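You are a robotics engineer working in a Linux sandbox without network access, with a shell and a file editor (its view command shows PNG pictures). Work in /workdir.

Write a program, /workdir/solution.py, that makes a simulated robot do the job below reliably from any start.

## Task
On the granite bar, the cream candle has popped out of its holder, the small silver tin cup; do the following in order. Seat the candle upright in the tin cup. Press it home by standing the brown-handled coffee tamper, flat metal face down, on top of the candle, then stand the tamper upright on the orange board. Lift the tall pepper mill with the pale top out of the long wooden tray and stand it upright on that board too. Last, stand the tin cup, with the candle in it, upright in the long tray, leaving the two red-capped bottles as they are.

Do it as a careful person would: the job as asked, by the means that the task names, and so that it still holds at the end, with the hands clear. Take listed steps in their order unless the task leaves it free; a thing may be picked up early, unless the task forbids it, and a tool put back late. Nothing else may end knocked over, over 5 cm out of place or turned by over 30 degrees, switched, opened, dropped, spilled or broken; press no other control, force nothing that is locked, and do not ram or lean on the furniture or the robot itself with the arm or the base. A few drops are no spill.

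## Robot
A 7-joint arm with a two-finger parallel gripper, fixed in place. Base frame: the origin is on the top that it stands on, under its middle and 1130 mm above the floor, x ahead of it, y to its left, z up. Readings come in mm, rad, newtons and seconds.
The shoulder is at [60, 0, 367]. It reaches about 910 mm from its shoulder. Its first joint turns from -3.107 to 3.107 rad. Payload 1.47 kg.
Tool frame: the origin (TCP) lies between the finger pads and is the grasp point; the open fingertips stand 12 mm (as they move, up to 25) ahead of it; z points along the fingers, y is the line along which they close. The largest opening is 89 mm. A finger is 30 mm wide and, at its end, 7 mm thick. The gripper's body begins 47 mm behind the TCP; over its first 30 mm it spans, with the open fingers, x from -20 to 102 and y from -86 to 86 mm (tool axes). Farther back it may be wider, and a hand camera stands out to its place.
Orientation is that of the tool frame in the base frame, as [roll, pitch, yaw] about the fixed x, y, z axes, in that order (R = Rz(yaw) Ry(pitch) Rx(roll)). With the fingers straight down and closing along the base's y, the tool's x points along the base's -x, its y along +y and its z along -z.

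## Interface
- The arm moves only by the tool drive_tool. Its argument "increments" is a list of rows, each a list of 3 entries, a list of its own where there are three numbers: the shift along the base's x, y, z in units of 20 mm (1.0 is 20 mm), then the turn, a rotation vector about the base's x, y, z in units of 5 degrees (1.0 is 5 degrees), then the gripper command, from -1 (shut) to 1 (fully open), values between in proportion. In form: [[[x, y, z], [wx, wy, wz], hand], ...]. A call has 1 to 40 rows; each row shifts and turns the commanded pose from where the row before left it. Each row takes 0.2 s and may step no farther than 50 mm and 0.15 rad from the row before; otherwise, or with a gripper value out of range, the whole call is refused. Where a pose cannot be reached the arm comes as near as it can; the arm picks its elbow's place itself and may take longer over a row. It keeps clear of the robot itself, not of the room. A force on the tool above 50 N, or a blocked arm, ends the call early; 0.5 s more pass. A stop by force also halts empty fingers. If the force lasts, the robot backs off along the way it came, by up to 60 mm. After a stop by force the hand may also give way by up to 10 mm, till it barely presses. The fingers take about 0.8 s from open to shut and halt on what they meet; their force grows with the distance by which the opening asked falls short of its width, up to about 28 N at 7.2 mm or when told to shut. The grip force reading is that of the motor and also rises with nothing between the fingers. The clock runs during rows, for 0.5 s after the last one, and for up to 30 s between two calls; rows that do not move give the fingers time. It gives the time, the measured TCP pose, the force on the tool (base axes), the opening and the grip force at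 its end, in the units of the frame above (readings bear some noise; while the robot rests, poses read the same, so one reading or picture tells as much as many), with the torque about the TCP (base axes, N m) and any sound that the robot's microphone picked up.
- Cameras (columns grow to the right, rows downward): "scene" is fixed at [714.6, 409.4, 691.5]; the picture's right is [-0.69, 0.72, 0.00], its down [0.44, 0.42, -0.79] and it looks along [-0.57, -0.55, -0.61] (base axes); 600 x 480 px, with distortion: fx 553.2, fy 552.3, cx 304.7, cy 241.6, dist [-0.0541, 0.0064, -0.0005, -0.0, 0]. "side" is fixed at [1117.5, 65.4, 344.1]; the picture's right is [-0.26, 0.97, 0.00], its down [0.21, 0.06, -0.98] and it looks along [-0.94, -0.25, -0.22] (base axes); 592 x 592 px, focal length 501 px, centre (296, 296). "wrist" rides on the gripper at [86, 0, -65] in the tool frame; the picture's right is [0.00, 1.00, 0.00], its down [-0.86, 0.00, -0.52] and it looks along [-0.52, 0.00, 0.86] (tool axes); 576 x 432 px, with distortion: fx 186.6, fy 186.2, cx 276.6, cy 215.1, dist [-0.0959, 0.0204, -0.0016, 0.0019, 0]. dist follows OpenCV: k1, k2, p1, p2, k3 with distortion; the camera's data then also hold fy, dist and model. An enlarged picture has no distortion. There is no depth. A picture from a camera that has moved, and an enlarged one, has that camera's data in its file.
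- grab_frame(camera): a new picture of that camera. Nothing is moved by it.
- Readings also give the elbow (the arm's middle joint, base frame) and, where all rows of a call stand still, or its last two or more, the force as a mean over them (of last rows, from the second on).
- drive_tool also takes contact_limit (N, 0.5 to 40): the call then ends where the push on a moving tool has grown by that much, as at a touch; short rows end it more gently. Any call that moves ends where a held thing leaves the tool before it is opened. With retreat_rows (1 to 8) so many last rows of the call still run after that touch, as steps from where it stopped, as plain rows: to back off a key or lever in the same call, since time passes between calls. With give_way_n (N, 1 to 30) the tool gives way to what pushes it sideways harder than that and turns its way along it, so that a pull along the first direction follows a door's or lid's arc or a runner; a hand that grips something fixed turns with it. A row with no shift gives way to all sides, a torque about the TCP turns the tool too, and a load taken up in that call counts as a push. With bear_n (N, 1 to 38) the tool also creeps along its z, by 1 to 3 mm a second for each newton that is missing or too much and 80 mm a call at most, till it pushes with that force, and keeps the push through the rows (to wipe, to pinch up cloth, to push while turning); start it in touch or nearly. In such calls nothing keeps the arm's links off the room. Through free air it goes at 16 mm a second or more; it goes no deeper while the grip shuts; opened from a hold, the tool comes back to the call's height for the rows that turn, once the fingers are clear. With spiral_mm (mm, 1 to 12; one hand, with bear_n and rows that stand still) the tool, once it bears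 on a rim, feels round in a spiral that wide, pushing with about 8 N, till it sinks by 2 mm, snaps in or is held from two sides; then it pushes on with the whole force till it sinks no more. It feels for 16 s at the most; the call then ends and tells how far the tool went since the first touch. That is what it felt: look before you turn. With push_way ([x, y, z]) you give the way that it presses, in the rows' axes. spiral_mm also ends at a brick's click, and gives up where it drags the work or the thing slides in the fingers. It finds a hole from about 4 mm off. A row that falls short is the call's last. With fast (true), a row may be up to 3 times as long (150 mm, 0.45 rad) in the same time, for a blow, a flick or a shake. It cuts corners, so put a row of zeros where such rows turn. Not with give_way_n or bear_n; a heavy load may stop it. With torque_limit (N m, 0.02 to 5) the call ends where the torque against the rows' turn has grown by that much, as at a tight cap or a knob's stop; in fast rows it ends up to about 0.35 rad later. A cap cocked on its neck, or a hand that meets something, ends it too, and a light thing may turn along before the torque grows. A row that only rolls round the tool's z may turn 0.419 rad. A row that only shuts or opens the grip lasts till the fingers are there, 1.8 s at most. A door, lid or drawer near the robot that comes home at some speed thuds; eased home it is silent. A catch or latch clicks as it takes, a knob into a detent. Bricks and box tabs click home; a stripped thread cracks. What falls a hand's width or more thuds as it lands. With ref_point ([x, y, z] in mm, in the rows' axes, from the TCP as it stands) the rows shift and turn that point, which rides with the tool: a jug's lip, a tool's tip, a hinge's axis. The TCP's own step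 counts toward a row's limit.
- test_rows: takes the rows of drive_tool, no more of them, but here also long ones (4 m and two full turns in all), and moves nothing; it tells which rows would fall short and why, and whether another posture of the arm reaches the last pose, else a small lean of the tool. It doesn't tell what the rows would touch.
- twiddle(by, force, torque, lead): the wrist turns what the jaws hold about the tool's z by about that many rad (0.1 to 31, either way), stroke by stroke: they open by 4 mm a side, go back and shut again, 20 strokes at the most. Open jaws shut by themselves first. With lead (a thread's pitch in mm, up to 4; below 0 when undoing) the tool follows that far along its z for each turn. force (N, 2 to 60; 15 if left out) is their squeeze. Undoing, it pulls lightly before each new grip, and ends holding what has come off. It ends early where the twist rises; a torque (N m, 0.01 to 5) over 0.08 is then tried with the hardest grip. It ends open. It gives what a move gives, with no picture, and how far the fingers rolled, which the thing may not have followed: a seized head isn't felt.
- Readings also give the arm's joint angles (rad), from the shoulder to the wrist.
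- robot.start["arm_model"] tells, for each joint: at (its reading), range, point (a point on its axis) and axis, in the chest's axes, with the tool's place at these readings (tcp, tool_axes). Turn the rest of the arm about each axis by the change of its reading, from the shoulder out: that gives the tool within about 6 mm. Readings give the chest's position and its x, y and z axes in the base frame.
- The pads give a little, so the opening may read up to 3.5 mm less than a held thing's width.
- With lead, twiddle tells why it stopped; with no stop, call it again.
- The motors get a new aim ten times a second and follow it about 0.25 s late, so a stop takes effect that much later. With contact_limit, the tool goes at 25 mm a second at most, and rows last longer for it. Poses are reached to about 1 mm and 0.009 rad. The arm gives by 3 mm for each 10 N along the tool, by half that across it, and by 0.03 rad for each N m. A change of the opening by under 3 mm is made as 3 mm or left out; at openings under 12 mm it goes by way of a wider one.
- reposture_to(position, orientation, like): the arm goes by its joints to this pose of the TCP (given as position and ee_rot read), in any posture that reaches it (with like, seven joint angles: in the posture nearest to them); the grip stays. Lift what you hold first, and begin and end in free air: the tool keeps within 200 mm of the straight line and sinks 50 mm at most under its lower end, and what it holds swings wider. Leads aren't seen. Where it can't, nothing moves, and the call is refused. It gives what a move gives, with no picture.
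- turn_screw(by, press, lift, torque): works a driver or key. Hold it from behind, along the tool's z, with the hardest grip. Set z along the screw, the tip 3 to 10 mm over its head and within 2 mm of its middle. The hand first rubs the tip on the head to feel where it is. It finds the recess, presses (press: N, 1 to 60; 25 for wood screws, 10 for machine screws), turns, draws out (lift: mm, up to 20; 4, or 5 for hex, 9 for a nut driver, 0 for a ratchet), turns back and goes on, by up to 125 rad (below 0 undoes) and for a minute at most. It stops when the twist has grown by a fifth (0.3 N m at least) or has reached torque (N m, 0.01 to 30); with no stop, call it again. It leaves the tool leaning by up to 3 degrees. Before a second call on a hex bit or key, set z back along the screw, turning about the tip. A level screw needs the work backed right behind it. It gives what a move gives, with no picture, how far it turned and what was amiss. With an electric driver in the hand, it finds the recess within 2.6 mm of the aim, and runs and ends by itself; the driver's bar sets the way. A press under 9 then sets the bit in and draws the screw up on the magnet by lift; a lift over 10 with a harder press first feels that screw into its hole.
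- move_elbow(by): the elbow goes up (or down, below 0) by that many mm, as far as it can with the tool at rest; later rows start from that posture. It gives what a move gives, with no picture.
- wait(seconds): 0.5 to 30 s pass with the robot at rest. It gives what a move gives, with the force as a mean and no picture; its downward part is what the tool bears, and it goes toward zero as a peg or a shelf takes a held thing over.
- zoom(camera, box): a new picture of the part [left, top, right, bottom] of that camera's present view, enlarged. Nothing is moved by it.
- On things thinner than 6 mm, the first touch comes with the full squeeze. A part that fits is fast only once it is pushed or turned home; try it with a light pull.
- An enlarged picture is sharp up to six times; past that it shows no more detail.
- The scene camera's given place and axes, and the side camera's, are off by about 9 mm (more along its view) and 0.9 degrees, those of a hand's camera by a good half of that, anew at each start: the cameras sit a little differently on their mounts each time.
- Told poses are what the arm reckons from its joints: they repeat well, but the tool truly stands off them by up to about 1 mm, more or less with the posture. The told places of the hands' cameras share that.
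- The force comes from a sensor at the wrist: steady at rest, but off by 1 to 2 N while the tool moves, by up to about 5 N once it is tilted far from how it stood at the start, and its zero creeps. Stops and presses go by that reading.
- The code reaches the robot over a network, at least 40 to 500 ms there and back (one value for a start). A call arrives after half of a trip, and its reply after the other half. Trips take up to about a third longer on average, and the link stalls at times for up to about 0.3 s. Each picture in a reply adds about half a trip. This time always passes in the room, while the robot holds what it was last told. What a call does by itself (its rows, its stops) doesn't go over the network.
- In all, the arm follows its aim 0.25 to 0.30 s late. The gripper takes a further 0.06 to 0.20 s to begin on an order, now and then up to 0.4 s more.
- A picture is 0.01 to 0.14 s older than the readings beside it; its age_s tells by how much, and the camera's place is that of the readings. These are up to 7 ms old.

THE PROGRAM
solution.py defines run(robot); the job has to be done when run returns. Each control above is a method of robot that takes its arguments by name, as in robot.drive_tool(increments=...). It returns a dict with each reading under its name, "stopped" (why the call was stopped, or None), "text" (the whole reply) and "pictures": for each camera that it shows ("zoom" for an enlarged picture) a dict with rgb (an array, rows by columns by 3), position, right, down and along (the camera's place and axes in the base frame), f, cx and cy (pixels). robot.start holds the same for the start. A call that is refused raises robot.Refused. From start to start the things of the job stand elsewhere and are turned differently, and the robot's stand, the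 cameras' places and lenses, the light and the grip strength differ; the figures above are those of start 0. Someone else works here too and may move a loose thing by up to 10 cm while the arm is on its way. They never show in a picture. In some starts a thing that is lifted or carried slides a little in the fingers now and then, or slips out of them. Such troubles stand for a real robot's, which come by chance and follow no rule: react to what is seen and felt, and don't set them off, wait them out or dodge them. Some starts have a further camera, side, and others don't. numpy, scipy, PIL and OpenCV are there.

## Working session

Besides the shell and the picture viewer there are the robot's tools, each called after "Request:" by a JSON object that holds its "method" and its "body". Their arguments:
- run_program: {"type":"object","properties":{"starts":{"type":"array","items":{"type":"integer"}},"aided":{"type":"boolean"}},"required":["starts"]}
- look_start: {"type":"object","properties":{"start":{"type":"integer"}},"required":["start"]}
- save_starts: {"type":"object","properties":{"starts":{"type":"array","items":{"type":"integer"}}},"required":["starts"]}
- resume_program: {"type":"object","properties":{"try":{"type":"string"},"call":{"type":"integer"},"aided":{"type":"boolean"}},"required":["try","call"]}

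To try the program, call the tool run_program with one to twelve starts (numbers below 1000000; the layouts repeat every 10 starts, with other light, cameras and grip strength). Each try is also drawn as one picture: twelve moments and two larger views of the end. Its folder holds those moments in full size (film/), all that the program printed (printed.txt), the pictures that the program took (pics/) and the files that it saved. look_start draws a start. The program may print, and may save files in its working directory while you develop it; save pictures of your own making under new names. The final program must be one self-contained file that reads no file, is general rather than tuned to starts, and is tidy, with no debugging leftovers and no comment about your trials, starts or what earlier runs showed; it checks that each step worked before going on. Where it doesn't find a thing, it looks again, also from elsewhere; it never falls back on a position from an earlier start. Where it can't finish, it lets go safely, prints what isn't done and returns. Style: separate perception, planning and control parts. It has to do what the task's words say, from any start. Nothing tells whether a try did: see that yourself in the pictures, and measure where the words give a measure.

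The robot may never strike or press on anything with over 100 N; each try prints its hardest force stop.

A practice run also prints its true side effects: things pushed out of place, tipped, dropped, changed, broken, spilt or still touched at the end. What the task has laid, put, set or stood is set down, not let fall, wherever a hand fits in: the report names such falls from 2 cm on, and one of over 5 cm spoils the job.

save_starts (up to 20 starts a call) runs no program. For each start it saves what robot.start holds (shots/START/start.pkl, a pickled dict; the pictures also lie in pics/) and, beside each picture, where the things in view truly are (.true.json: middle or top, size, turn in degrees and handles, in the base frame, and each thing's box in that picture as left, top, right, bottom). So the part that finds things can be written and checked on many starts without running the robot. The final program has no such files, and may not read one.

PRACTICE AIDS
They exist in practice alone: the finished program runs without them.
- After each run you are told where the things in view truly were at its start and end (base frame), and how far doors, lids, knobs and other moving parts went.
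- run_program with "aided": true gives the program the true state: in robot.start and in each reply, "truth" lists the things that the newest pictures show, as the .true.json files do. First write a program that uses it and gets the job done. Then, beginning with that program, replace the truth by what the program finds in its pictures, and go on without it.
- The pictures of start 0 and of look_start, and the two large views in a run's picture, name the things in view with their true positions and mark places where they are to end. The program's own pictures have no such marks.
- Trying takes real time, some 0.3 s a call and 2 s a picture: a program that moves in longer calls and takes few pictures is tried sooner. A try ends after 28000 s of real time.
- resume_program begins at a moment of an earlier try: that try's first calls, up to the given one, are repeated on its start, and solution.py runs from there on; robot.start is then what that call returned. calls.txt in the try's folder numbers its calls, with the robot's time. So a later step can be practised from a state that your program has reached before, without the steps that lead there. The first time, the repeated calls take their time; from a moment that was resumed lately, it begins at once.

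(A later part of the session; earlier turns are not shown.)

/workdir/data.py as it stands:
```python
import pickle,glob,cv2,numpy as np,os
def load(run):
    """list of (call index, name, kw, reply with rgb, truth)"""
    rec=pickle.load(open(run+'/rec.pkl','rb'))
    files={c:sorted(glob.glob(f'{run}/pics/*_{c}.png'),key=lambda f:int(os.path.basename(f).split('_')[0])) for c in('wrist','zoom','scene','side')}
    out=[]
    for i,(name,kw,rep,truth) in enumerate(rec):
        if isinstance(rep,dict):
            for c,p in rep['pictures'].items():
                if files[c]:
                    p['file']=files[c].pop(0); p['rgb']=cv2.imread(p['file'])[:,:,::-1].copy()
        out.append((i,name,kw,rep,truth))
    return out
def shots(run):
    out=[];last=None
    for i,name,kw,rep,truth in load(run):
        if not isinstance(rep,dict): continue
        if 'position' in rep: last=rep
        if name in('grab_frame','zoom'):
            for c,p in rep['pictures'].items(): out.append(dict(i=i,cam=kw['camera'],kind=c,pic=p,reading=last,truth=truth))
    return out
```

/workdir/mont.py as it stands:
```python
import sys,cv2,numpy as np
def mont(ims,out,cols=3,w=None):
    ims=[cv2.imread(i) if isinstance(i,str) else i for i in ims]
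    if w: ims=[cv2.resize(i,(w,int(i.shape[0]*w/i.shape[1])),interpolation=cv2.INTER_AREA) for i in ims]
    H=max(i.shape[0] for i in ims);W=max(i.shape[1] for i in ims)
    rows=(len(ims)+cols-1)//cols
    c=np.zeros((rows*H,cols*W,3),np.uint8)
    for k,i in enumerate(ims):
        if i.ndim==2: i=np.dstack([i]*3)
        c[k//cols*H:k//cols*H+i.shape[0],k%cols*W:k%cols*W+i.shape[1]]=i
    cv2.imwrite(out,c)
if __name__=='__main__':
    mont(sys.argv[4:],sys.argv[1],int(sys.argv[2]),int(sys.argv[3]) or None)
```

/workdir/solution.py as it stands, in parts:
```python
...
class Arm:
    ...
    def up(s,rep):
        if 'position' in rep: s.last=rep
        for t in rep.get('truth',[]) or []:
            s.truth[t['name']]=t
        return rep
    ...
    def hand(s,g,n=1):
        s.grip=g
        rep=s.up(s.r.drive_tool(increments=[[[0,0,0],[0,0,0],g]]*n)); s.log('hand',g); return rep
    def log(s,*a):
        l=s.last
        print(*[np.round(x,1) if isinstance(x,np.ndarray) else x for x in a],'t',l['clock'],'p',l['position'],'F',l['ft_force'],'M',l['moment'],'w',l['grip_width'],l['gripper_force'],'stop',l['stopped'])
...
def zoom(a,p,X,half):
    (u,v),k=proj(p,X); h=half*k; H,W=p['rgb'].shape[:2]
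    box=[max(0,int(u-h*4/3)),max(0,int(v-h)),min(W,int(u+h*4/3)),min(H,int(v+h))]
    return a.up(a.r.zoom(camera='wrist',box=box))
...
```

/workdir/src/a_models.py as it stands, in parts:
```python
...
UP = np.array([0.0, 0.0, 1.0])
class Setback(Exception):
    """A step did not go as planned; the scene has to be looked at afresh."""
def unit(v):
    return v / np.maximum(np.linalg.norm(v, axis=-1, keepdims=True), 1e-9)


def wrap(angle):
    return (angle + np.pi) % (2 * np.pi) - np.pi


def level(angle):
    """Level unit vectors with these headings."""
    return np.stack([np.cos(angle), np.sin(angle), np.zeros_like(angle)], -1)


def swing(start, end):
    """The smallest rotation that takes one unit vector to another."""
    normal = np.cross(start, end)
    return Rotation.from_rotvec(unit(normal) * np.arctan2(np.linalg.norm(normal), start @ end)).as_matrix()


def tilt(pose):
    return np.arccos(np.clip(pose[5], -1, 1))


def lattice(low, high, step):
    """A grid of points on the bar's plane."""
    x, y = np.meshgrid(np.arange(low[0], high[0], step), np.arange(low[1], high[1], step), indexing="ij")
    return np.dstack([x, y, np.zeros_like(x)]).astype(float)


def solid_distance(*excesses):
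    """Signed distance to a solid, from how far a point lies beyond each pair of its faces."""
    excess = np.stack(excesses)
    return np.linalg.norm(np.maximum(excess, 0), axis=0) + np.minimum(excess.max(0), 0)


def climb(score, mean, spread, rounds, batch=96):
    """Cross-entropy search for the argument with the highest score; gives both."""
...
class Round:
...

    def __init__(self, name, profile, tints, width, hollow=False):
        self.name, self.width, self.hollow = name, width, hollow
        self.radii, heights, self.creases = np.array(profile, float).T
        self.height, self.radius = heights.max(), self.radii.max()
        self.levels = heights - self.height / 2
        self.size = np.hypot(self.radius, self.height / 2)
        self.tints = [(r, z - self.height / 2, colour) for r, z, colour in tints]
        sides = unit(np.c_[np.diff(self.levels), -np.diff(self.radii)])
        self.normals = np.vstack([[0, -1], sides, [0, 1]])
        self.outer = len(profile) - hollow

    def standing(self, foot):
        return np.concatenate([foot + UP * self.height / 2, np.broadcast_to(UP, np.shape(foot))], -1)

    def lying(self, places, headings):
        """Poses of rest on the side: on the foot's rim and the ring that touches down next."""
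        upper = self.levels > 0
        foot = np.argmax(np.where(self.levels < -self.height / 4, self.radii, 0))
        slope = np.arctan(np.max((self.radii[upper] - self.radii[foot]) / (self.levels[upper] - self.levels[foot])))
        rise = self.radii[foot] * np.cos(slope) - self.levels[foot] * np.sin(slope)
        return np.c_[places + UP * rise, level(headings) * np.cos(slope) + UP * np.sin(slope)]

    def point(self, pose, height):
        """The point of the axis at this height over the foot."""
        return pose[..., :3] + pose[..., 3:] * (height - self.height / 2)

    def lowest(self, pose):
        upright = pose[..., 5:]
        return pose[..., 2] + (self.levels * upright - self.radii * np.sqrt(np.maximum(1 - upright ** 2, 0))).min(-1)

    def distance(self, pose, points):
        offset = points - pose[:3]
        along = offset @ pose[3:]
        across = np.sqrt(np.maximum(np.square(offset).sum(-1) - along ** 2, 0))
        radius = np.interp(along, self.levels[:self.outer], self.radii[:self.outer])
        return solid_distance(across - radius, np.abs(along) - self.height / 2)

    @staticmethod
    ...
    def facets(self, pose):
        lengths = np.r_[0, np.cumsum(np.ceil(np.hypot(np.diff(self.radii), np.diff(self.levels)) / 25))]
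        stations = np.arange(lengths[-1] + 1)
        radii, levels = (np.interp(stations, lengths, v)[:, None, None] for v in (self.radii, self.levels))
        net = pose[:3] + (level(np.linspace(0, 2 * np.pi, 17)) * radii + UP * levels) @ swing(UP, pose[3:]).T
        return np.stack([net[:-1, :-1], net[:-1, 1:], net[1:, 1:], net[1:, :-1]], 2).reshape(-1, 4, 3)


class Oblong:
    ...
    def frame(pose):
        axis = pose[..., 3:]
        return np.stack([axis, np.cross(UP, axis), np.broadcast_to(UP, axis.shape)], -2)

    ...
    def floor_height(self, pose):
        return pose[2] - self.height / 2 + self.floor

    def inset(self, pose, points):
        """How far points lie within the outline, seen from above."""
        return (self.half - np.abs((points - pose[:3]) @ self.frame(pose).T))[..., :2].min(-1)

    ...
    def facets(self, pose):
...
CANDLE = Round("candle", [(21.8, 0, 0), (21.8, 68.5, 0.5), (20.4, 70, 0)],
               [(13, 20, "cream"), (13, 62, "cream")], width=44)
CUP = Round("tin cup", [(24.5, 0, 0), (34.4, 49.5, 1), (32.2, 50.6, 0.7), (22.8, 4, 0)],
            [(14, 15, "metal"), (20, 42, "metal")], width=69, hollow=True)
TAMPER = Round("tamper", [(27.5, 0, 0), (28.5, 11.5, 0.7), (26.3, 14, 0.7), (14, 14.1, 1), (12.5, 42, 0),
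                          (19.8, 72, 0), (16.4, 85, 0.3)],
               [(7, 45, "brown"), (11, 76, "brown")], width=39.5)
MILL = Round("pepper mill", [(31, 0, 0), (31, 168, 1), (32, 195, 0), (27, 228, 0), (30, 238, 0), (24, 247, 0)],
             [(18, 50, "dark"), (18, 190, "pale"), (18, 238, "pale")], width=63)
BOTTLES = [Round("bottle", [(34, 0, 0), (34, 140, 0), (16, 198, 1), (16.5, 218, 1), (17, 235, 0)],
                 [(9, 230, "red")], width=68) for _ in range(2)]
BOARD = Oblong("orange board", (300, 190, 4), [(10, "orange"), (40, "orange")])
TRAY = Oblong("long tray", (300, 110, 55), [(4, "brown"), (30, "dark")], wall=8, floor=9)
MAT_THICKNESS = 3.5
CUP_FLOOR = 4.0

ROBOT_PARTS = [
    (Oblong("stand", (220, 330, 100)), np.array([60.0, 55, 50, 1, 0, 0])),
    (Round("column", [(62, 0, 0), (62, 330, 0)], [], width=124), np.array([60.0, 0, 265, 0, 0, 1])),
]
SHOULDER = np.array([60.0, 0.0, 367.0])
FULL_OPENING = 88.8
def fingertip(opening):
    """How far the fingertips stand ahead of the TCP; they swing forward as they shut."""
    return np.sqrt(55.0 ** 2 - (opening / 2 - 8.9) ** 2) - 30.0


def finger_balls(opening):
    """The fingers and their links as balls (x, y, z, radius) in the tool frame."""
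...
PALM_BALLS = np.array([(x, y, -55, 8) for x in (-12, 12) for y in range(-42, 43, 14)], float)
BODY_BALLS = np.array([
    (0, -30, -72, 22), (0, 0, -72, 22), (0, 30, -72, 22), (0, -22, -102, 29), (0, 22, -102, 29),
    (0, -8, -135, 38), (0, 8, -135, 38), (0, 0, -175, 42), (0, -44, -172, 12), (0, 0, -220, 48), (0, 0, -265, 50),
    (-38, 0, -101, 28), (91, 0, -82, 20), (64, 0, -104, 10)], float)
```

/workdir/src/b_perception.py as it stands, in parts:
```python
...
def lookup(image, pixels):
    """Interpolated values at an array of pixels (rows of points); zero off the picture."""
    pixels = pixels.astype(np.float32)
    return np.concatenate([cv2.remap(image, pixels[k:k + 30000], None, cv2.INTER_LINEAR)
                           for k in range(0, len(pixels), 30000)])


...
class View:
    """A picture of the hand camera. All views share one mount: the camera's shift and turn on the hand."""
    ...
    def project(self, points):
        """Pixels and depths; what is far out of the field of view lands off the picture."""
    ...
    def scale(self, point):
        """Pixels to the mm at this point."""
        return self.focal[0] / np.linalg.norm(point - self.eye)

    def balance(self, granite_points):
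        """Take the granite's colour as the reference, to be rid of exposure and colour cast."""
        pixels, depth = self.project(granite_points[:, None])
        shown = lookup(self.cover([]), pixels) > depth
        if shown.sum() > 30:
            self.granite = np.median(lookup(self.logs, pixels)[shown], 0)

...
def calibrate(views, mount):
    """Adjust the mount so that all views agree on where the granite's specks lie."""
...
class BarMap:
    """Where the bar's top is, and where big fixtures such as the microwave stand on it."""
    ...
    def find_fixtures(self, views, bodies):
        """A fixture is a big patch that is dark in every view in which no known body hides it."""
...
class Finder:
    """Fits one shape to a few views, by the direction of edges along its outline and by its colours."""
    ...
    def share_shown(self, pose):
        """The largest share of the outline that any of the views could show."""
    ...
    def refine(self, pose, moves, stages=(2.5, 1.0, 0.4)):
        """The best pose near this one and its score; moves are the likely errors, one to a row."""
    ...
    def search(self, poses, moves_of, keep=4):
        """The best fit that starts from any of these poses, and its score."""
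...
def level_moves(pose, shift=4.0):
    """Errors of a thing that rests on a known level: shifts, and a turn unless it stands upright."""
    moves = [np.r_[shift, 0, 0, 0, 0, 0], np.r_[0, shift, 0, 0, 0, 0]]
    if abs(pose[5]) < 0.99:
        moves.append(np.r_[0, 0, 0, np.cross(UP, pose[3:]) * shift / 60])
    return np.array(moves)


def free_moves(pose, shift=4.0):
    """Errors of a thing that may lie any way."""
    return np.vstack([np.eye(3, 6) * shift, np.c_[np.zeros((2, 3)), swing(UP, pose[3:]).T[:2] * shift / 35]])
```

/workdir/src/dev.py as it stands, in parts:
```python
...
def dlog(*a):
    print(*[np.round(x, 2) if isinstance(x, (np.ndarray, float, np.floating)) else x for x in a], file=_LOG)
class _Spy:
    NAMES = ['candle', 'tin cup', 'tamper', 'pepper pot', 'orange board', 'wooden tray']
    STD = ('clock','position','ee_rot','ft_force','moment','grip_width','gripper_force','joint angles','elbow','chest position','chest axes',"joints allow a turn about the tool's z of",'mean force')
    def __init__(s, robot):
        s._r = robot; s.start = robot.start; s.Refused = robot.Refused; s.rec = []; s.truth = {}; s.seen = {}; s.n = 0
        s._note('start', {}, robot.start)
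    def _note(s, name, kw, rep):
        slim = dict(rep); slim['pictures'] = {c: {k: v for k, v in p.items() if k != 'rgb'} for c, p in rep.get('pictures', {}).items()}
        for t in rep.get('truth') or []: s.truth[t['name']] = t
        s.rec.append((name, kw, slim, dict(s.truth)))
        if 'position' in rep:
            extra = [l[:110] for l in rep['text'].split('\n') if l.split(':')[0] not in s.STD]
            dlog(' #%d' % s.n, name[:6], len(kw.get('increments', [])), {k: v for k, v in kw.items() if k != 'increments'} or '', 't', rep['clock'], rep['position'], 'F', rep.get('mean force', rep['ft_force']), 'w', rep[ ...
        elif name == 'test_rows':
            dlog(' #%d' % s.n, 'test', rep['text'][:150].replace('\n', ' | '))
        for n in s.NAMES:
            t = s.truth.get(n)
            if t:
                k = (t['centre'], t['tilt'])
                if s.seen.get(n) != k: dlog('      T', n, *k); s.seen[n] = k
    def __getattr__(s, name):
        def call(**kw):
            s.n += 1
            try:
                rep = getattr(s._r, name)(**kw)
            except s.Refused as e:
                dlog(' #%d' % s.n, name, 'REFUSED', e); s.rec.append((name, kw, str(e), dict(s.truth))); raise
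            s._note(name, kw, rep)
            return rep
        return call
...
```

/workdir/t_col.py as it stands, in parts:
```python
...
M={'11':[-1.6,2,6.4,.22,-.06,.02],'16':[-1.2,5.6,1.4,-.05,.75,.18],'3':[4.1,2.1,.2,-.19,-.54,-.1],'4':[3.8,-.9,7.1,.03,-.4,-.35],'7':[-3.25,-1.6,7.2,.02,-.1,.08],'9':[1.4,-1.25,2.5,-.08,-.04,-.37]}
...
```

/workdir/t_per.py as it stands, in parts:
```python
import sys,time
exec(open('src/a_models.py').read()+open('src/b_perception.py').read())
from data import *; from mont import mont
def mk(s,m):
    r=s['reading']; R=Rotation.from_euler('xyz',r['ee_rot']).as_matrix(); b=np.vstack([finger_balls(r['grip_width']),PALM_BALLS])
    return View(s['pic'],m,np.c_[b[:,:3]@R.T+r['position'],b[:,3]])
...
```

View /workdir/tmp/a.png

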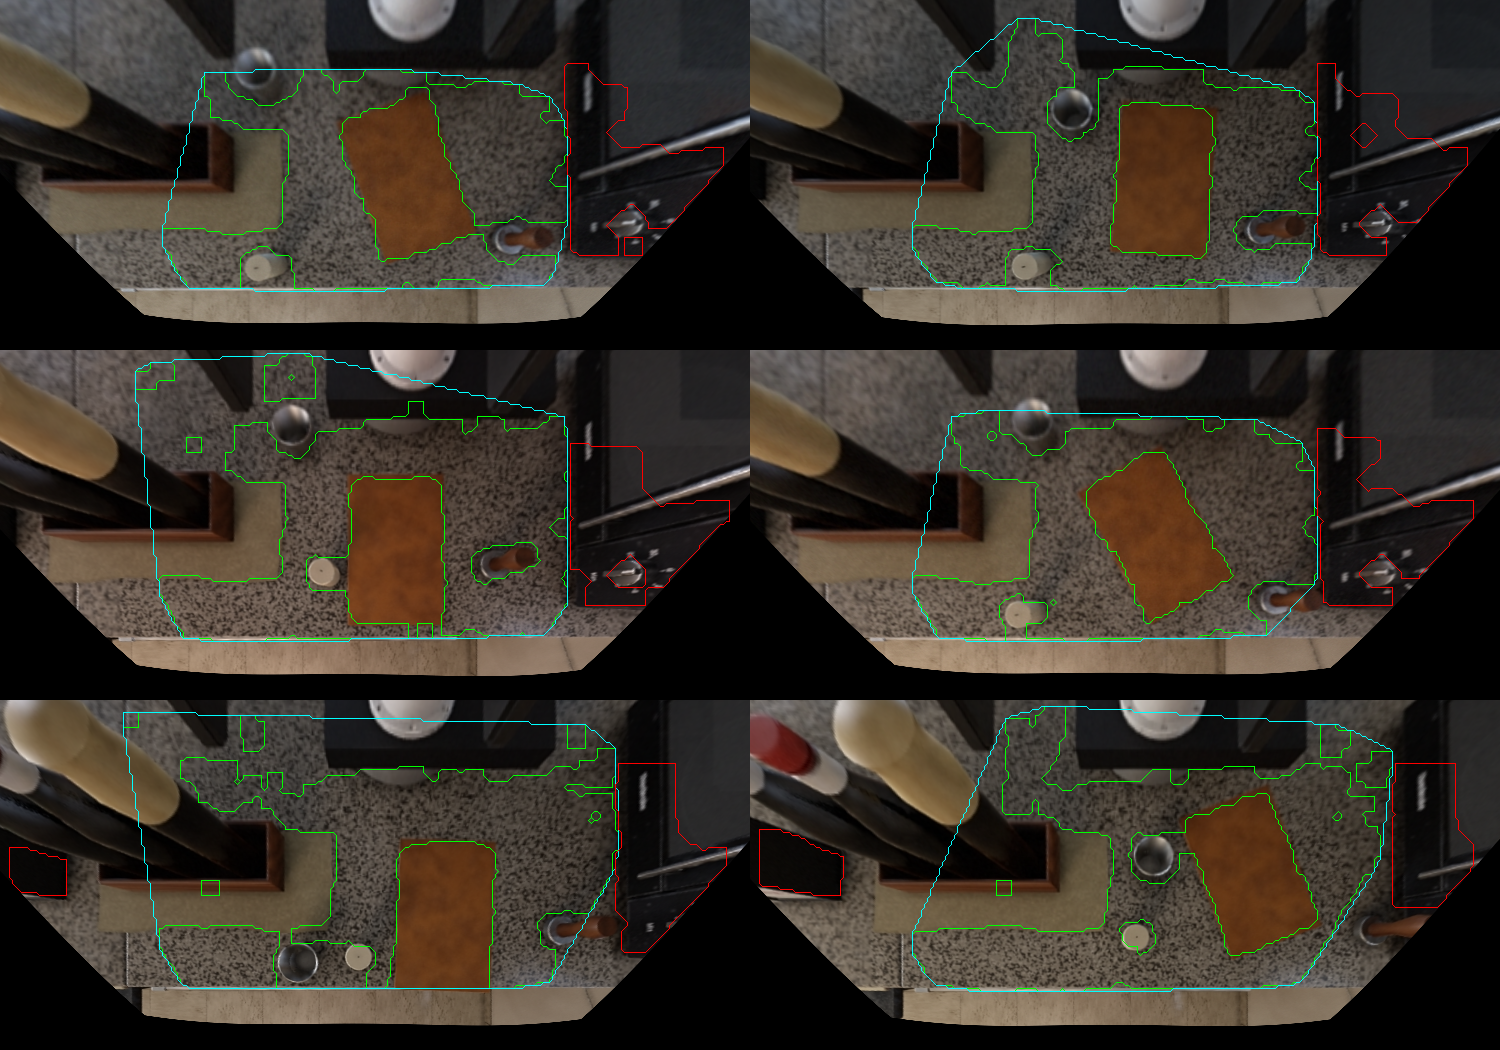

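```bash
cd /workdir; cat > t_prof.py <<'EOF'
exec(open('t_per.py').read().split("if __name__")[0])
import t_col
D=[]
for k,m in t_col.M.items():
    m=np.array(m,float); m[3:]=np.radians(m[3:]); S=shots('runs/005_start'+k); V=[mk(s,m) for s in S]
    bar=BarMap([V[0],V[2],V[4]])
    for i in range(0,14,2): V[i].balance(bar.points[bar.granite]); V[i+1].granite=V[i].granite
    D.append((V,S[-1]['truth']))
print([list(r[3]) for r in load('runs/005_start9') if r[1]=='grab_frame'][0])
# radial edge profile of the rim
for name,tn,i,z,rs in(('cup rim','tin cup',9,50.3,np.arange(31,37,.4)),('cup foot','tin cup',9,0,np.arange(22,27,.4)),('tamper foot','tamper',11,0,np.arange(25,30,.4)),('tamper 11.5','tamper',11,11.5,np.arange(26,31,.4)),('candle foot','candle',7,0,np.arange(19,24,.4))):
    out=[]
    for V,T in D:
        c=np.array(T[tn]['centre']); sh={'tin cup':CUP,'tamper':TAMPER,'candle':CANDLE}[tn]; p0=sh.standing(c*[1,1,0])
        p,_=Finder(sh,[V[i]],[]).refine(p0,level_moves(p0,2))
        a0=np.arctan2(*(V[i].eye-p[:3])[1::-1]); th=a0+np.linspace(-1,1,90)*(np.pi if 'rim' in name else .9)
        P=p[:3]*[1,1,0]+UP*z+level(th)[:,None]*rs[:,None]
        g=lookup(V[i].logs.mean(2),V[i].project(P)[0]); out.append(np.abs(np.diff(g,axis=1)).mean(0))
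    print(name,dict(zip(np.round(rs[1:]-.2,1).tolist(),np.round(np.mean(out,0)*100).astype(int).tolist())))
V,T=D[-1]
ims=[]
for v in (V[2],V[0],D[2][0][8]):
    o=lookup(np.clip(np.exp(v.logs*.6)*14,0,255).astype(np.uint8),v.project(lattice((-150,-200),(250,300),1)+UP*100)[0])[:,:,::-1].copy()
    cv2.rectangle(o,(200-110,150-50),(200+220,150+170),(0,255,0),1); ims.append(o)
mont(ims,'tmp/a.png',3)
EOF
python3 t_prof.py
```

```text
['stopped', 'text', 'taken', 'truth', 'pictures']
cup rim {31.2: 7, 31.6: 8, 32.0: 8, 32.4: 17, 32.8: 21, 33.2: 14, 33.6: 11, 34.0: 21, 34.4: 33, 34.8: 28, 35.2: 18, 35.6: 12, 36.0: 8, 36.4: 6}
cup foot {22.2: 4, 22.6: 3, 23.0: 3, 23.4: 3, 23.8: 3, 24.2: 9, 24.6: 20, 25.0: 22, 25.4: 11, 25.8: 8, 26.2: 6, 26.6: 5}
tamper foot {25.2: 1, 25.6: 1, 26.0: 1, 26.4: 2, 26.8: 4, 27.2: 25, 27.6: 49, 28.0: 25, 28.4: 13, 28.8: 14, 29.2: 12, 29.6: 9}
tamper 11.5 {26.2: 1, 26.6: 1, 27.0: 2, 27.4: 9, 27.8: 32, 28.2: 23, 28.6: 6, 29.0: 1, 29.4: 1, 29.8: 1, 30.2: 1, 30.6: 1}
candle foot {19.2: 1, 19.6: 2, 20.0: 2, 20.4: 2, 20.8: 2, 21.2: 10, 21.6: 46, 22.0: 25, 22.4: 8, 22.8: 5, 23.2: 4, 23.6: 4}
```

View /workdir/tmp/a.png

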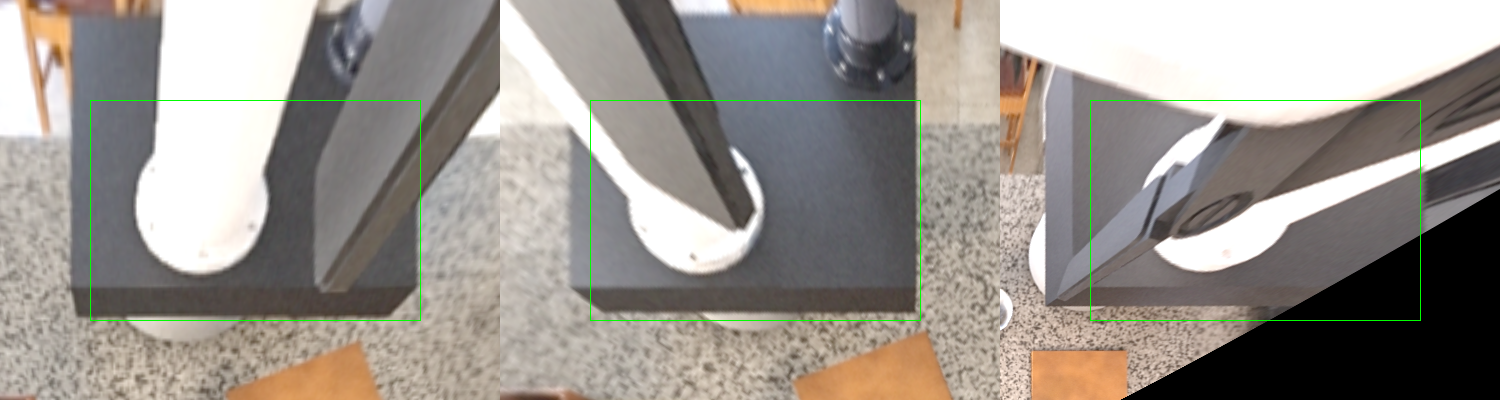

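```bash
cd /workdir; python3 - <<'EOF'
import re
s=open('src/a_models.py').read()
s=s.replace('(220, 330, 100)), np.array([60.0, 55, 50, 1, 0, 0])','(272, 345, 100)), np.array([1.0, 43.5, 50, 1, 0, 0])')
s=s.replace('[(24.5, 0, 0), (34.4, 49.5, 1), (32.2, 50.6, 0.7), (22.8, 4, 0)]','[(24.8, 0, 0), (34.6, 50.2, 1), (32.6, 50.6, 0.7), (22.8, 4, 0)]')
s=s.replace('(27.5, 0, 0), (28.5, 11.5, 0.7)','(27.6, 0, 0), (28.3, 12, 0.7)')
s=s.replace('def __init__(self, name, profile, tints, width, hollow=False):\n        self.name, self.width, self.hollow = name, width, hollow','def __init__(self, name, profile, tints=(), hollow=False):\n        self.name, self.hollow = name, hollow')
s=re.sub(r', width=[\d.]+','',s).replace('(62, 330, 0)], [])','(62, 330, 0)])')
s=s.replace('''    def distance(self, pose, points):
        offset''','''    def highest(self, pose):
        return -self.lowest(-pose)

    def balls(self, pose):
        """Balls (x, y, z, radius) along the axis that together cover the thing, seen from above."""
        levels = np.linspace(-1, 1, 3 + int(self.height // 100)) * (self.height / 2 - 10)
        return np.c_[pose[:3] + np.outer(levels, pose[3:]), np.full(len(levels), self.radius)]

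    def level_distance(self, pose, points):
        balls = self.balls(pose)
        return np.linalg.norm(points[..., None, :2] - balls[:, :2], axis=-1).min(-1) - self.radius

    def distance(self, pose, points):
        offset''')
s=s.replace('''    def distance(self, pose, points):
        excess = np.abs((points - pose[:3]) @ self.frame(pose).T) - self.half
        across = solid_distance(excess[..., 0], excess[..., 1])
        if self.wall:
            across = np.maximum(across, -across - self.wall)
        return solid_distance(across, excess[..., 2])
''','''    def highest(self, pose):
        return pose[2] + self.height / 2

    def level_distance(self, pose, points):
        excess = np.abs((points - pose[:3]) @ self.frame(pose).T) - self.half
        across = solid_distance(excess[..., 0], excess[..., 1])
        return np.maximum(across, -across - self.wall) if self.wall else across

    def distance(self, pose, points):
        return solid_distance(self.level_distance(pose, points), np.abs(points[..., 2] - pose[2]) - self.half[2])
''')
s=s.replace("CUP_FLOOR = 4.0\n","CUP_FLOOR = 4.0\nWICK = 9.0\n")
s+='''
FINGERS_DOWN = np.diag([1.0, -1.0, -1.0])


def tool_axes(stance):
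    """A stance of the hand is the TCP, the heading of the camera's side, and the roll and lean from straight down."""
    flat = np.reshape(stance, (-1, 6))
    turn = Rotation.from_rotvec(flat[:, 3:4] * UP) * Rotation.from_rotvec(np.c_[flat[:, 4:], np.zeros(len(flat))])
    return (turn.as_matrix() @ FINGERS_DOWN).reshape(np.shape(stance)[:-1] + (3, 3))


def roll_and_lean(upward):
    """The roll and lean at which this direction of the tool frame points up."""
    return Rotation.from_matrix(swing(FINGERS_DOWN @ upward, UP)).as_rotvec()[:2]


def bearing(points):
    return np.arctan2(points[..., 1] - SHOULDER[1], points[..., 0] - SHOULDER[0])


@dataclass
class Load:
    """A thing in the fingers, with its pose in the tool frame and the opening that it leaves."""
    shape: Round
    seat: np.ndarray
    opening: float

    def pose(self, stance):
        axes = tool_axes(stance)
        return np.concatenate([stance[..., :3] + axes @ self.seat[:3], axes @ self.seat[3:]], -1)

    def reseat(self, stance, pose):
        axes = tool_axes(stance)
        self.seat = np.r_[(pose[:3] - stance[:3]) @ axes, pose[3:] @ axes]
'''
open('src/a_models.py','w').write(s)
EOF
cat > src/c_eyes.py <<'EOF'


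class Scene:
    """What is known of the bar and of where the things on it are."""

    def __init__(self):
        self.bar, self.poses = None, {}

    def bodies(self, without=()):
        """Everything that stands up from the bar, as (shape, pose)."""
        return ROBOT_PARTS + [body for body in self.poses.items() if body[0] is not BOARD and body[0] not in without]

    def ground(self, points):
        """The height at which a thing would stand at these points."""
        heights = np.zeros(points.shape[:-1])
        for shape in (BOARD, TRAY):
            if shape in self.poses:
                pose = self.poses[shape]
                heights = np.where(shape.inset(pose, points) > 0, shape.floor_height(pose), heights)
        return heights

    def grounded(self, points):
        return points * [1, 1, 0] + self.ground(points)[..., None] * UP

    def stands_on(self, shape, support):
        pose, under = self.poses[shape], self.poses[support]
        return (tilt(pose) < 0.12 and support.inset(under, pose[:3]) > shape.radius
                and abs(shape.lowest(pose) - support.floor_height(under)) < 8)

    def candle_in_cup(self):
        """Whether the candle stands straight in the cup, right down on its floor."""
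        candle, cup = self.poses[CANDLE], self.poses[CUP]
        gap = candle[:3] - seated_candle(cup)[:3]
        return np.linalg.norm(gap) < 7 and candle[3:] @ cup[3:] > np.cos(0.15)


def seated_candle(cup_pose):
    return np.r_[CUP.point(cup_pose, CUP_FLOOR + CANDLE.height / 2), cup_pose[3:]]


class Eyes:
    """Takes pictures with the hand camera and keeps the scene up to date with them."""
    FOUND, STILL_THERE = 0.42, 0.28

    def __init__(self, robot, arm, scene):
        self.robot, self.arm, self.scene = robot, arm, scene
        self.mount = np.zeros(6)

    def look(self):
        balls = np.vstack([finger_balls(self.arm.opening), PALM_BALLS])
        balls[:, :3] = self.arm.stance[:3] + balls[:, :3] @ tool_axes(self.arm.stance).T
        view = View(self.robot.grab_frame(camera="wrist")["pictures"]["wrist"], self.mount, balls)
        if self.scene.bar:
            view.balance(self.scene.bar.points[self.scene.bar.granite])
        return view

    def enlarge(self, view, shape, pose):
        """An enlarged view of this thing, taken from where the hand took the given view."""
        pixels = view.project(shape.facets(pose).reshape(-1, 3))[0]
        margin, size = 22 * view.scale(pose[:3]), np.array(view.logs.shape[1::-1])
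        low = np.clip(pixels.min(0) - margin, 0, size - 60)
        high = np.clip(pixels.max(0) + margin, low + 60, size)
        reply = self.robot.zoom(camera="wrist", box=[int(v) for v in (*low, *high)])
        close = View(reply["pictures"]["zoom"], self.mount, view.hand)
        close.granite = view.granite
        return close

    def map_bar(self, views):
        calibrate(views, self.mount)
        self.scene.bar = bar = BarMap(views)
        for view in views:
            view.balance(bar.points[bar.granite])

    def _finder(self, shape, views):
        return Finder(shape, views, self.scene.bodies(without=[shape]))

    def _rest_poses(self, shape, fallen):
        """Every way in which this thing might rest on the bar."""
        flat = isinstance(shape, Oblong)
        places = lattice(*SURVEYED, 10 if flat or fallen else 5).reshape(-1, 3)
        places = places[self.scene.bar.inset(places) > -40]
        if not (flat or fallen):
            poses = shape.standing(self.scene.grounded(places))
            for bottle in BOTTLES:
                if bottle is not shape and bottle in self.scene.poses:
                    poses = poses[bottle.level_distance(self.scene.poses[bottle], poses) > 15]
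            return poses
        turns = np.arange(24) * np.pi / (24 if flat or shape is CANDLE else 12)
        places, headings = np.repeat(places, len(turns), 0), np.tile(turns, len(places))
        if fallen:
            return shape.lying(self.scene.grounded(places), headings)
        return np.c_[places + UP * (shape.height / 2 + MAT_THICKNESS * (shape is TRAY)), level(headings)]

    def _propped_poses(self, shape):
        """Poses in which a fallen thing might lean in or on the cup or the tray."""
        random, poses = np.random.default_rng(0), []
        for prop in (CUP, TRAY):
            if prop is not shape and prop in self.scene.poses:
                reach = prop.size + shape.size / 2
                some = np.c_[self.scene.poses[prop][:3] + random.uniform(-reach, reach, (80000, 3)),
                             unit(random.normal(size=(80000, 3)) + UP * 0.7)]
                some[:, 2] += random.uniform(0, 65, len(some)) - shape.lowest(some)
                poses.append(some[some[:, 5] > -0.4])
        return np.vstack(poses) if poses else self._rest_poses(shape, fallen=True)

    def find(self, shape, views, may_have_fallen=False):
        """Search the whole bar for a thing; tells whether it was found."""
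        finder = self._finder(shape, views)
        pose, score = finder.search(self._rest_poses(shape, fallen=False), level_moves)
        if may_have_fallen:
            fits = [finder.refine(pose, free_moves(pose, 6)),
                    finder.search(self._rest_poses(shape, fallen=True), level_moves, keep=6),
                    finder.search(self._propped_poses(shape), free_moves, keep=6)]
            other, better = max(fits, key=lambda fit: fit[1])
            if better > score + 0.06:
                pose, score = other, better
        dlog("find", shape.name, pose, score)  #DEV
        if score > self.FOUND:
            self.scene.poses[shape] = pose
        return score > self.FOUND

    def measure(self, shape, view):
        """Measure a thing closely, near where it is thought to be; gives how far off that was."""
        known = self.scene.poses[shape]
        finder = self._finder(shape, [self.enlarge(view, shape, known)])
        pose, score = finder.refine(known, level_moves(known))
        loose, better = finder.refine(pose, free_moves(pose))
        dlog("measure", shape.name, pose, score, loose, better, terr(shape, pose))  #DEV
        if better > score + 0.08:
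            pose, score = loose, better
        if score < self.FOUND:
            raise Setback(f"the {shape.name} is not where it was expected")
        self.scene.poses[shape] = pose
        return np.linalg.norm(pose[:3] - known[:3])

    def check_scene(self, view, without=()):
        """Make sure that all that this view shows well is still where it was."""
        for shape, known in self.scene.poses.items():
            if shape in without or np.linalg.norm((known[:3] - view.eye)[:2]) > 1.3 * (view.eye[2] - known[2]):
                continue
            finder = self._finder(shape, [view])
            if finder.share_shown(known) > 0.55:
                pose, score = finder.refine(known, level_moves(known, 3))
                dlog("  check", shape.name, score, np.linalg.norm(pose[:3] - known[:3]), finder.share_shown(known))  #DEV
                if score < self.STILL_THERE or np.linalg.norm(pose[:3] - known[:3]) > 8:
                    raise Setback(f"the {shape.name} has been moved")

    def measure_load(self, load, view):
        """Measure how a thing sits in the fingers now: it may slide along them and swivel between them."""
        stance = self.arm.stance
        known, (side, across, ahead) = load.pose(stance), tool_axes(stance).T
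        finder = self._finder(load.shape, [view])
        moves = np.array([np.r_[side * 2, 0, 0, 0], np.r_[ahead * 2, 0, 0, 0],
                          np.r_[0, 0, 0, np.cross(across, known[3:]) * 0.03]])
        pose, score = finder.refine(known, moves)
        slid = known + np.random.default_rng(0).uniform([-10, -4, -14], [10, 20, 14], (3000, 3)) @ moves
        other, better = finder.search(np.c_[slid[:, :3], unit(slid[:, 3:])], lambda _: moves, keep=2)
        unmoved = finder.score(known[None], 1.0)[0]
        dlog("load", load.shape.name, "same", unmoved, "near", score, pose - known, "far", better, other - known, terr(load.shape, known))  #DEV
        if better > score + 0.04:
            pose, score = other, better
        if score < self.STILL_THERE:
            raise Setback(f"the {load.shape.name} does not sit in the fingers as it did")
        return pose if finder.score(pose[None], 1.0)[0] > unmoved + 0.08 else known
EOF
cat > src/d_planning.py <<'EOF'


# ===================================================================== planning

TRAVEL_HEIGHT = 350.0
STANDOFF = 75.0
CARRY_GAP = 10.0
MAX_TWIST = 2.4
IMPOSSIBLE = 1e4


@dataclass
class Hold:
    """Where a thing is gripped: the height on it, how far the fingertips go past that, and its width there."""
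    height: float
    depth: float
    width: float

    @property
    def opening(self):
        return min(self.width + 28, FULL_OPENING)


HOLDS = {CANDLE: Hold(70, 20, 44), CUP: Hold(50, 25, 69), TAMPER: Hold(72, 29, 39.5), MILL: Hold(215, 25, 63)}
FALLEN_HOLDS = {CANDLE: Hold(45, 12, 44), CUP: Hold(48, 18, 69), TAMPER: Hold(72, 13, 39.5), MILL: Hold(185, 18, 63)}


def has_fallen(pose):
    return tilt(pose) > 0.7


def hold_for(shape, pose):
    return (FALLEN_HOLDS if has_fallen(pose) else HOLDS)[shape]


def backed(stance, distance):
    """The stance drawn back along the fingers."""
    stance = np.array(stance)
    stance[..., :3] -= tool_axes(stance)[..., 2] * distance
    return stance


def raised(stance, height=TRAVEL_HEIGHT):
    stance = np.array(stance)
    stance[..., 2] = np.maximum(stance[..., 2], height)
    return stance


def way_in(stance):
    """The stances from travel height down to this one."""
    back = backed(stance, 2 * STANDOFF)
    return [raised(back), back, backed(stance, STANDOFF), stance]


def arc(start, end):
    """Stances on a way that swings round the arm's column."""
    shares = np.linspace(0, 1, 2 + int(abs(bearing(end) - bearing(start)) // 0.25))[1:, None]
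    radius, angle = (one + shares * (other - one) for one, other in (
        [np.linalg.norm(stance[:2] - SHOULDER[:2]) for stance in (start, end)], (bearing(start), bearing(end))))
    stances = start + shares * (end - start)
    stances[:, :2] = SHOULDER[:2] + radius * level(angle[:, 0])[:, :2]
    return list(stances)


def grasp_stance(shape, pose, attitude):
    """The stance, with this heading, roll and lean, at which the fingers shut on a thing."""
    hold = hold_for(shape, pose)
    stance = np.concatenate([np.broadcast_to(shape.point(pose, hold.height), np.shape(attitude)), attitude], -1)
    return backed(stance, fingertip(hold.width) - hold.depth)


def standing_stance(load, foot, heading):
    """The stance, with this heading, at which a load stands upright on this point."""
    stance = np.zeros(np.shape(heading) + (6,))
    stance[..., 3], stance[..., 4:] = heading, roll_and_lean(load.seat[3:])
    stance[..., :3] = foot - load.shape.point(load.pose(stance), 0)
    return stance


class Planner:
    """Chooses grasps, places and ways that keep the hand and its load clear of all else."""

    def __init__(self, scene):
        self.scene = scene

    def cramp(self, stances, opening, without):
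        """A cost for each stance that grows as the hand nears things, fixtures or the wrist's limits."""
        balls = np.vstack([finger_balls(opening)[::2], finger_balls(opening)[1::2] * [-1, -1, 1, 1],
                           PALM_BALLS[[0, 6, 7, 13]], BODY_BALLS])
        balls = np.vstack([finger_balls(opening), PALM_BALLS[[0, 6, 7, 13]], BODY_BALLS])
        axes = tool_axes(stances)
        ahead = axes[..., 2]
        wrist = stances[..., :3] - 247 * ahead
        to_elbow = unit(SHOULDER + UP * 290 - wrist)
        knuckle = wrist + 76 * unit(to_elbow - ahead * (to_elbow * ahead).sum(-1, keepdims=True))
        centres = np.concatenate([stances[..., None, :3] + balls[:, :3] @ np.swapaxes(axes, -1, -2),
                                  np.stack([knuckle, knuckle + 100 * to_elbow], -2)], -2)
        radii = np.r_[balls[:, 3], 55, 50]
        things = np.min([shape.distance(pose, centres) for shape, pose in self.scene.bodies(without)], 0) - radii
        cost = 0
        for gaps, least, wanted in ((things, 1, 8 + 0.8 * radii), (centres[..., 2] - radii, 1, 0.6 * radii),
                                    (self.scene.bar.room(centres) - radii, 10, 50 + radii)):
            cost = cost + (np.maximum(wanted - gaps, 0) ** 2).sum(-1) / 200
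            cost = cost + IMPOSSIBLE * np.ceil(np.maximum(least - gaps.min(-1), 0))
        twist = np.abs(stances[..., 3] - bearing(stances))
        return cost + 0.1 * twist ** 2 + IMPOSSIBLE * (twist > MAX_TWIST)

    def _approach_cost(self, stances, opening, without):
        along = [stances, backed(stances, 35), backed(stances, STANDOFF), backed(stances, 2 * STANDOFF)]
        along += [(along[-1] + raised(along[-1])) / 2]
        return np.max([self.cramp(some, opening, without) for some in along], 0)

    def grasps(self, shape, goal, riders=()):
        """Stances at which to grip a thing that is to stand on the goal, the best first."""
        pose, without = self.scene.poses[shape], [shape, *riders]
        hold = hold_for(shape, pose)
        if tilt(pose) > 0.15:
            headings = np.arctan2(pose[4], pose[3]) + np.array([0, np.pi])
        else:
            headings = np.arange(24) * np.pi / 12
        headings = bearing(pose) + wrap(headings - bearing(pose))
        attitudes = np.array([(h, 0, lean) for h in headings for lean in np.radians(np.arange(-60, 61, 10))])
        stances = grasp_stance(shape, pose, attitudes)
        costs = self._approach_cost(stances, hold.opening, without) + 4 * np.abs(attitudes[:, 2])
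        body = np.vstack([PALM_BALLS, BODY_BALLS])
        ranked = []
        for k in np.argsort(costs)[:60]:
            load = Load(shape, pose, hold.width)
            load.reseat(stances[k], pose)
            if costs[k] < IMPOSSIBLE and (shape.distance(load.seat, body[:, :3]) - body[:, 3]).min() > 2:
                ranked.append((costs[k] + self._placings(load, goal, stances[k, 3], without)[1].min(), k))
        dlog("grasps", [(round(float(c), 1), np.round(np.degrees(attitudes[k])).tolist()) for c, k in sorted(ranked)[:3]])  #DEV
        return [stances[k] for cost, k in sorted(ranked) if cost < IMPOSSIBLE]

    def _placings(self, load, goal, heading, without):
        turns = np.arange(-18, 19) * np.pi / 12
        stances = standing_stance(load, goal, heading + turns)
        costs = self._approach_cost(stances, min(load.opening + 10, FULL_OPENING), without)
        return stances, costs + 0.3 * np.abs(turns) + 4 * np.square(stances[:, 4:]).sum(1)

    def placings(self, load, goal, heading, riders=()):
        """Stances at which to stand a load on the goal, the best first."""
        stances, costs = self._placings(load, goal, heading, [load.shape, *riders])
        dlog("placings", costs.min(), np.degrees(stances[costs.argmin(), 3:]))  #DEV
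        return [stances[k] for k in np.argsort(costs) if costs[k] < IMPOSSIBLE]

    def _skim(self, load, stances, without):
        """These stances at the height at which the load just clears what is under it, and a cost for each."""
        balls = load.shape.balls(load.seat)
        centres = stances[..., None, :3] + balls[:, :3] @ np.swapaxes(tool_axes(stances), -1, -2)
        floor = np.maximum(self.scene.ground(centres).max(-1), BOARD.height)
        cost = (np.maximum(70 - self.scene.bar.inset(centres).min(-1), 0) / 30) ** 2
        cost += (np.maximum(60 + load.shape.radius - self.scene.bar.room(centres).min(-1), 0) / 4) ** 2
        for shape, pose in self.scene.bodies(without):
            gap = shape.level_distance(pose, centres).min(-1) - load.shape.radius
            floor = np.where(gap < 6, np.maximum(floor, shape.highest(pose) + WICK * (shape is CANDLE)), floor)
            cost += (np.clip(30 - gap, 0, 30) / 15) ** 2
        stances = stances.copy()
        stances[..., 2] += floor + CARRY_GAP - load.shape.lowest(load.pose(stances))
        return stances, cost + (floor / 30) ** 2

    def carry_way(self, load, start, end, riders=()):
        """A low way for a load from over one stance to over another, round things rather than over them."""
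        without = [load.shape, *riders]

        def ways(bends, count):
            knots = np.repeat(np.linspace(start, end, 4)[None], len(bends), 0)
            knots[:, 1:3, [0, 1, 3]] += bends.reshape(-1, 2, 3) * [1, 1, 0.004]
            shares = np.linspace(0, 3, 3 * count + 1)
            return np.maximum(1 - np.abs(shares[:, None] - np.arange(4)), 0) @ knots

        def merit(bends):
            stances, cost = self._skim(load, ways(bends, 8), without)
            cost = 1 + cost + np.minimum(self.cramp(stances, load.opening, without), 300)
            steps = np.linalg.norm(np.diff(stances, axis=1) * [1, 1, 0, 40, 40, 40], axis=-1)
            return -((cost[:, 1:] + cost[:, :-1]) * steps).sum(1) - 0.01 * np.square(steps).sum(1)

        span = np.linalg.norm((end - start)[:2])
        bends = climb(merit, np.zeros(6), 0.25 * span + 1, rounds=7, batch=64)[0] if span > 30 else np.zeros(6)
        way = self._skim(load, ways(bends[None], 3 + int((span + 60 * np.abs(end - start)[3:].max()) // 12))[0], without)[0]
        if self.cramp(way, load.opening, without).max() > 2 * IMPOSSIBLE:
            raise Setback(f"there is no clear way for the {load.shape.name}")
        stepped = [way[0]]
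        for before, after in zip(way, way[1:]):
            if abs(after[2] - before[2]) > 8:
                stepped.append(raised(before, after[2]) if after[2] > before[2] else raised(after, before[2]))
            stepped.append(after)
        return stepped

    def _room(self, points, without):
        """The level distance from points to the nearest low thing and to the nearest tall one."""
        low, tall = np.full(len(points), 1000.0), self.scene.bar.room(points) - 40
        for shape, pose in self.scene.bodies(without):
            gaps = tall if shape.highest(pose) > 150 else low
            np.minimum(gaps, shape.level_distance(pose, points), out=gaps)
        return low, tall

    def _crowding(self, shape, points, without):
        low, tall = self._room(points, without)
        return (np.maximum(shape.radius + 60 - low, 0) ** 2 + 0.3 * np.maximum(140 - tall, 0) ** 2
                + np.maximum(90 - self.scene.bar.inset(points), 0) ** 2) / 10

    def board_spot(self, shape):
        """A roomy place well within the board. The tamper keeps to the side away from the mill's way."""
        poses = self.scene.poses
        points = self.scene.grounded(lattice(poses[BOARD] - 160, poses[BOARD] + 160, 5).reshape(-1, 3))
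        points = points[BOARD.inset(poses[BOARD], points) > shape.radius + 28]
        cost = self._crowding(shape, points, [shape])
        if shape is MILL:
            cost += np.maximum(190 - CUP.level_distance(poses[CUP], points), 0) ** 2 / 50
            cost += np.maximum(170 - self.scene.bar.inset(points), 0) - BOARD.inset(poses[BOARD], points)
        else:
            cost -= 0.3 * MILL.level_distance(poses[MILL], points)
        return points[cost.argmin()]

    def tray_spot(self):
        """The roomiest place on the tray's middle line."""
        tray = self.scene.poses[TRAY]
        points = self.scene.grounded(tray[:3] + np.outer(np.arange(-110, 111), tray[3:]))
        to_end = TRAY.half[0] - TRAY.wall - np.abs(np.arange(-110, 111))
        room = np.minimum(to_end, self._room(points, [CUP, CANDLE])[1] - 10)
        if room.max() < CUP.radius:
            raise Setback("there is no room for the cup in the tray")
        return points[room.argmax()]

    def free_spot(self, shape, near, riders=()):
        """A clear, level place near this point on which to stand a thing for the time being."""
        points = self.scene.grounded(lattice(near - 300, near + 301, 10).reshape(-1, 3))
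        poses = self.scene.poses
        points = points[(np.abs(BOARD.inset(poses[BOARD], points)) > shape.radius + 5)
                        & (TRAY.inset(poses[TRAY], points) < 0)]
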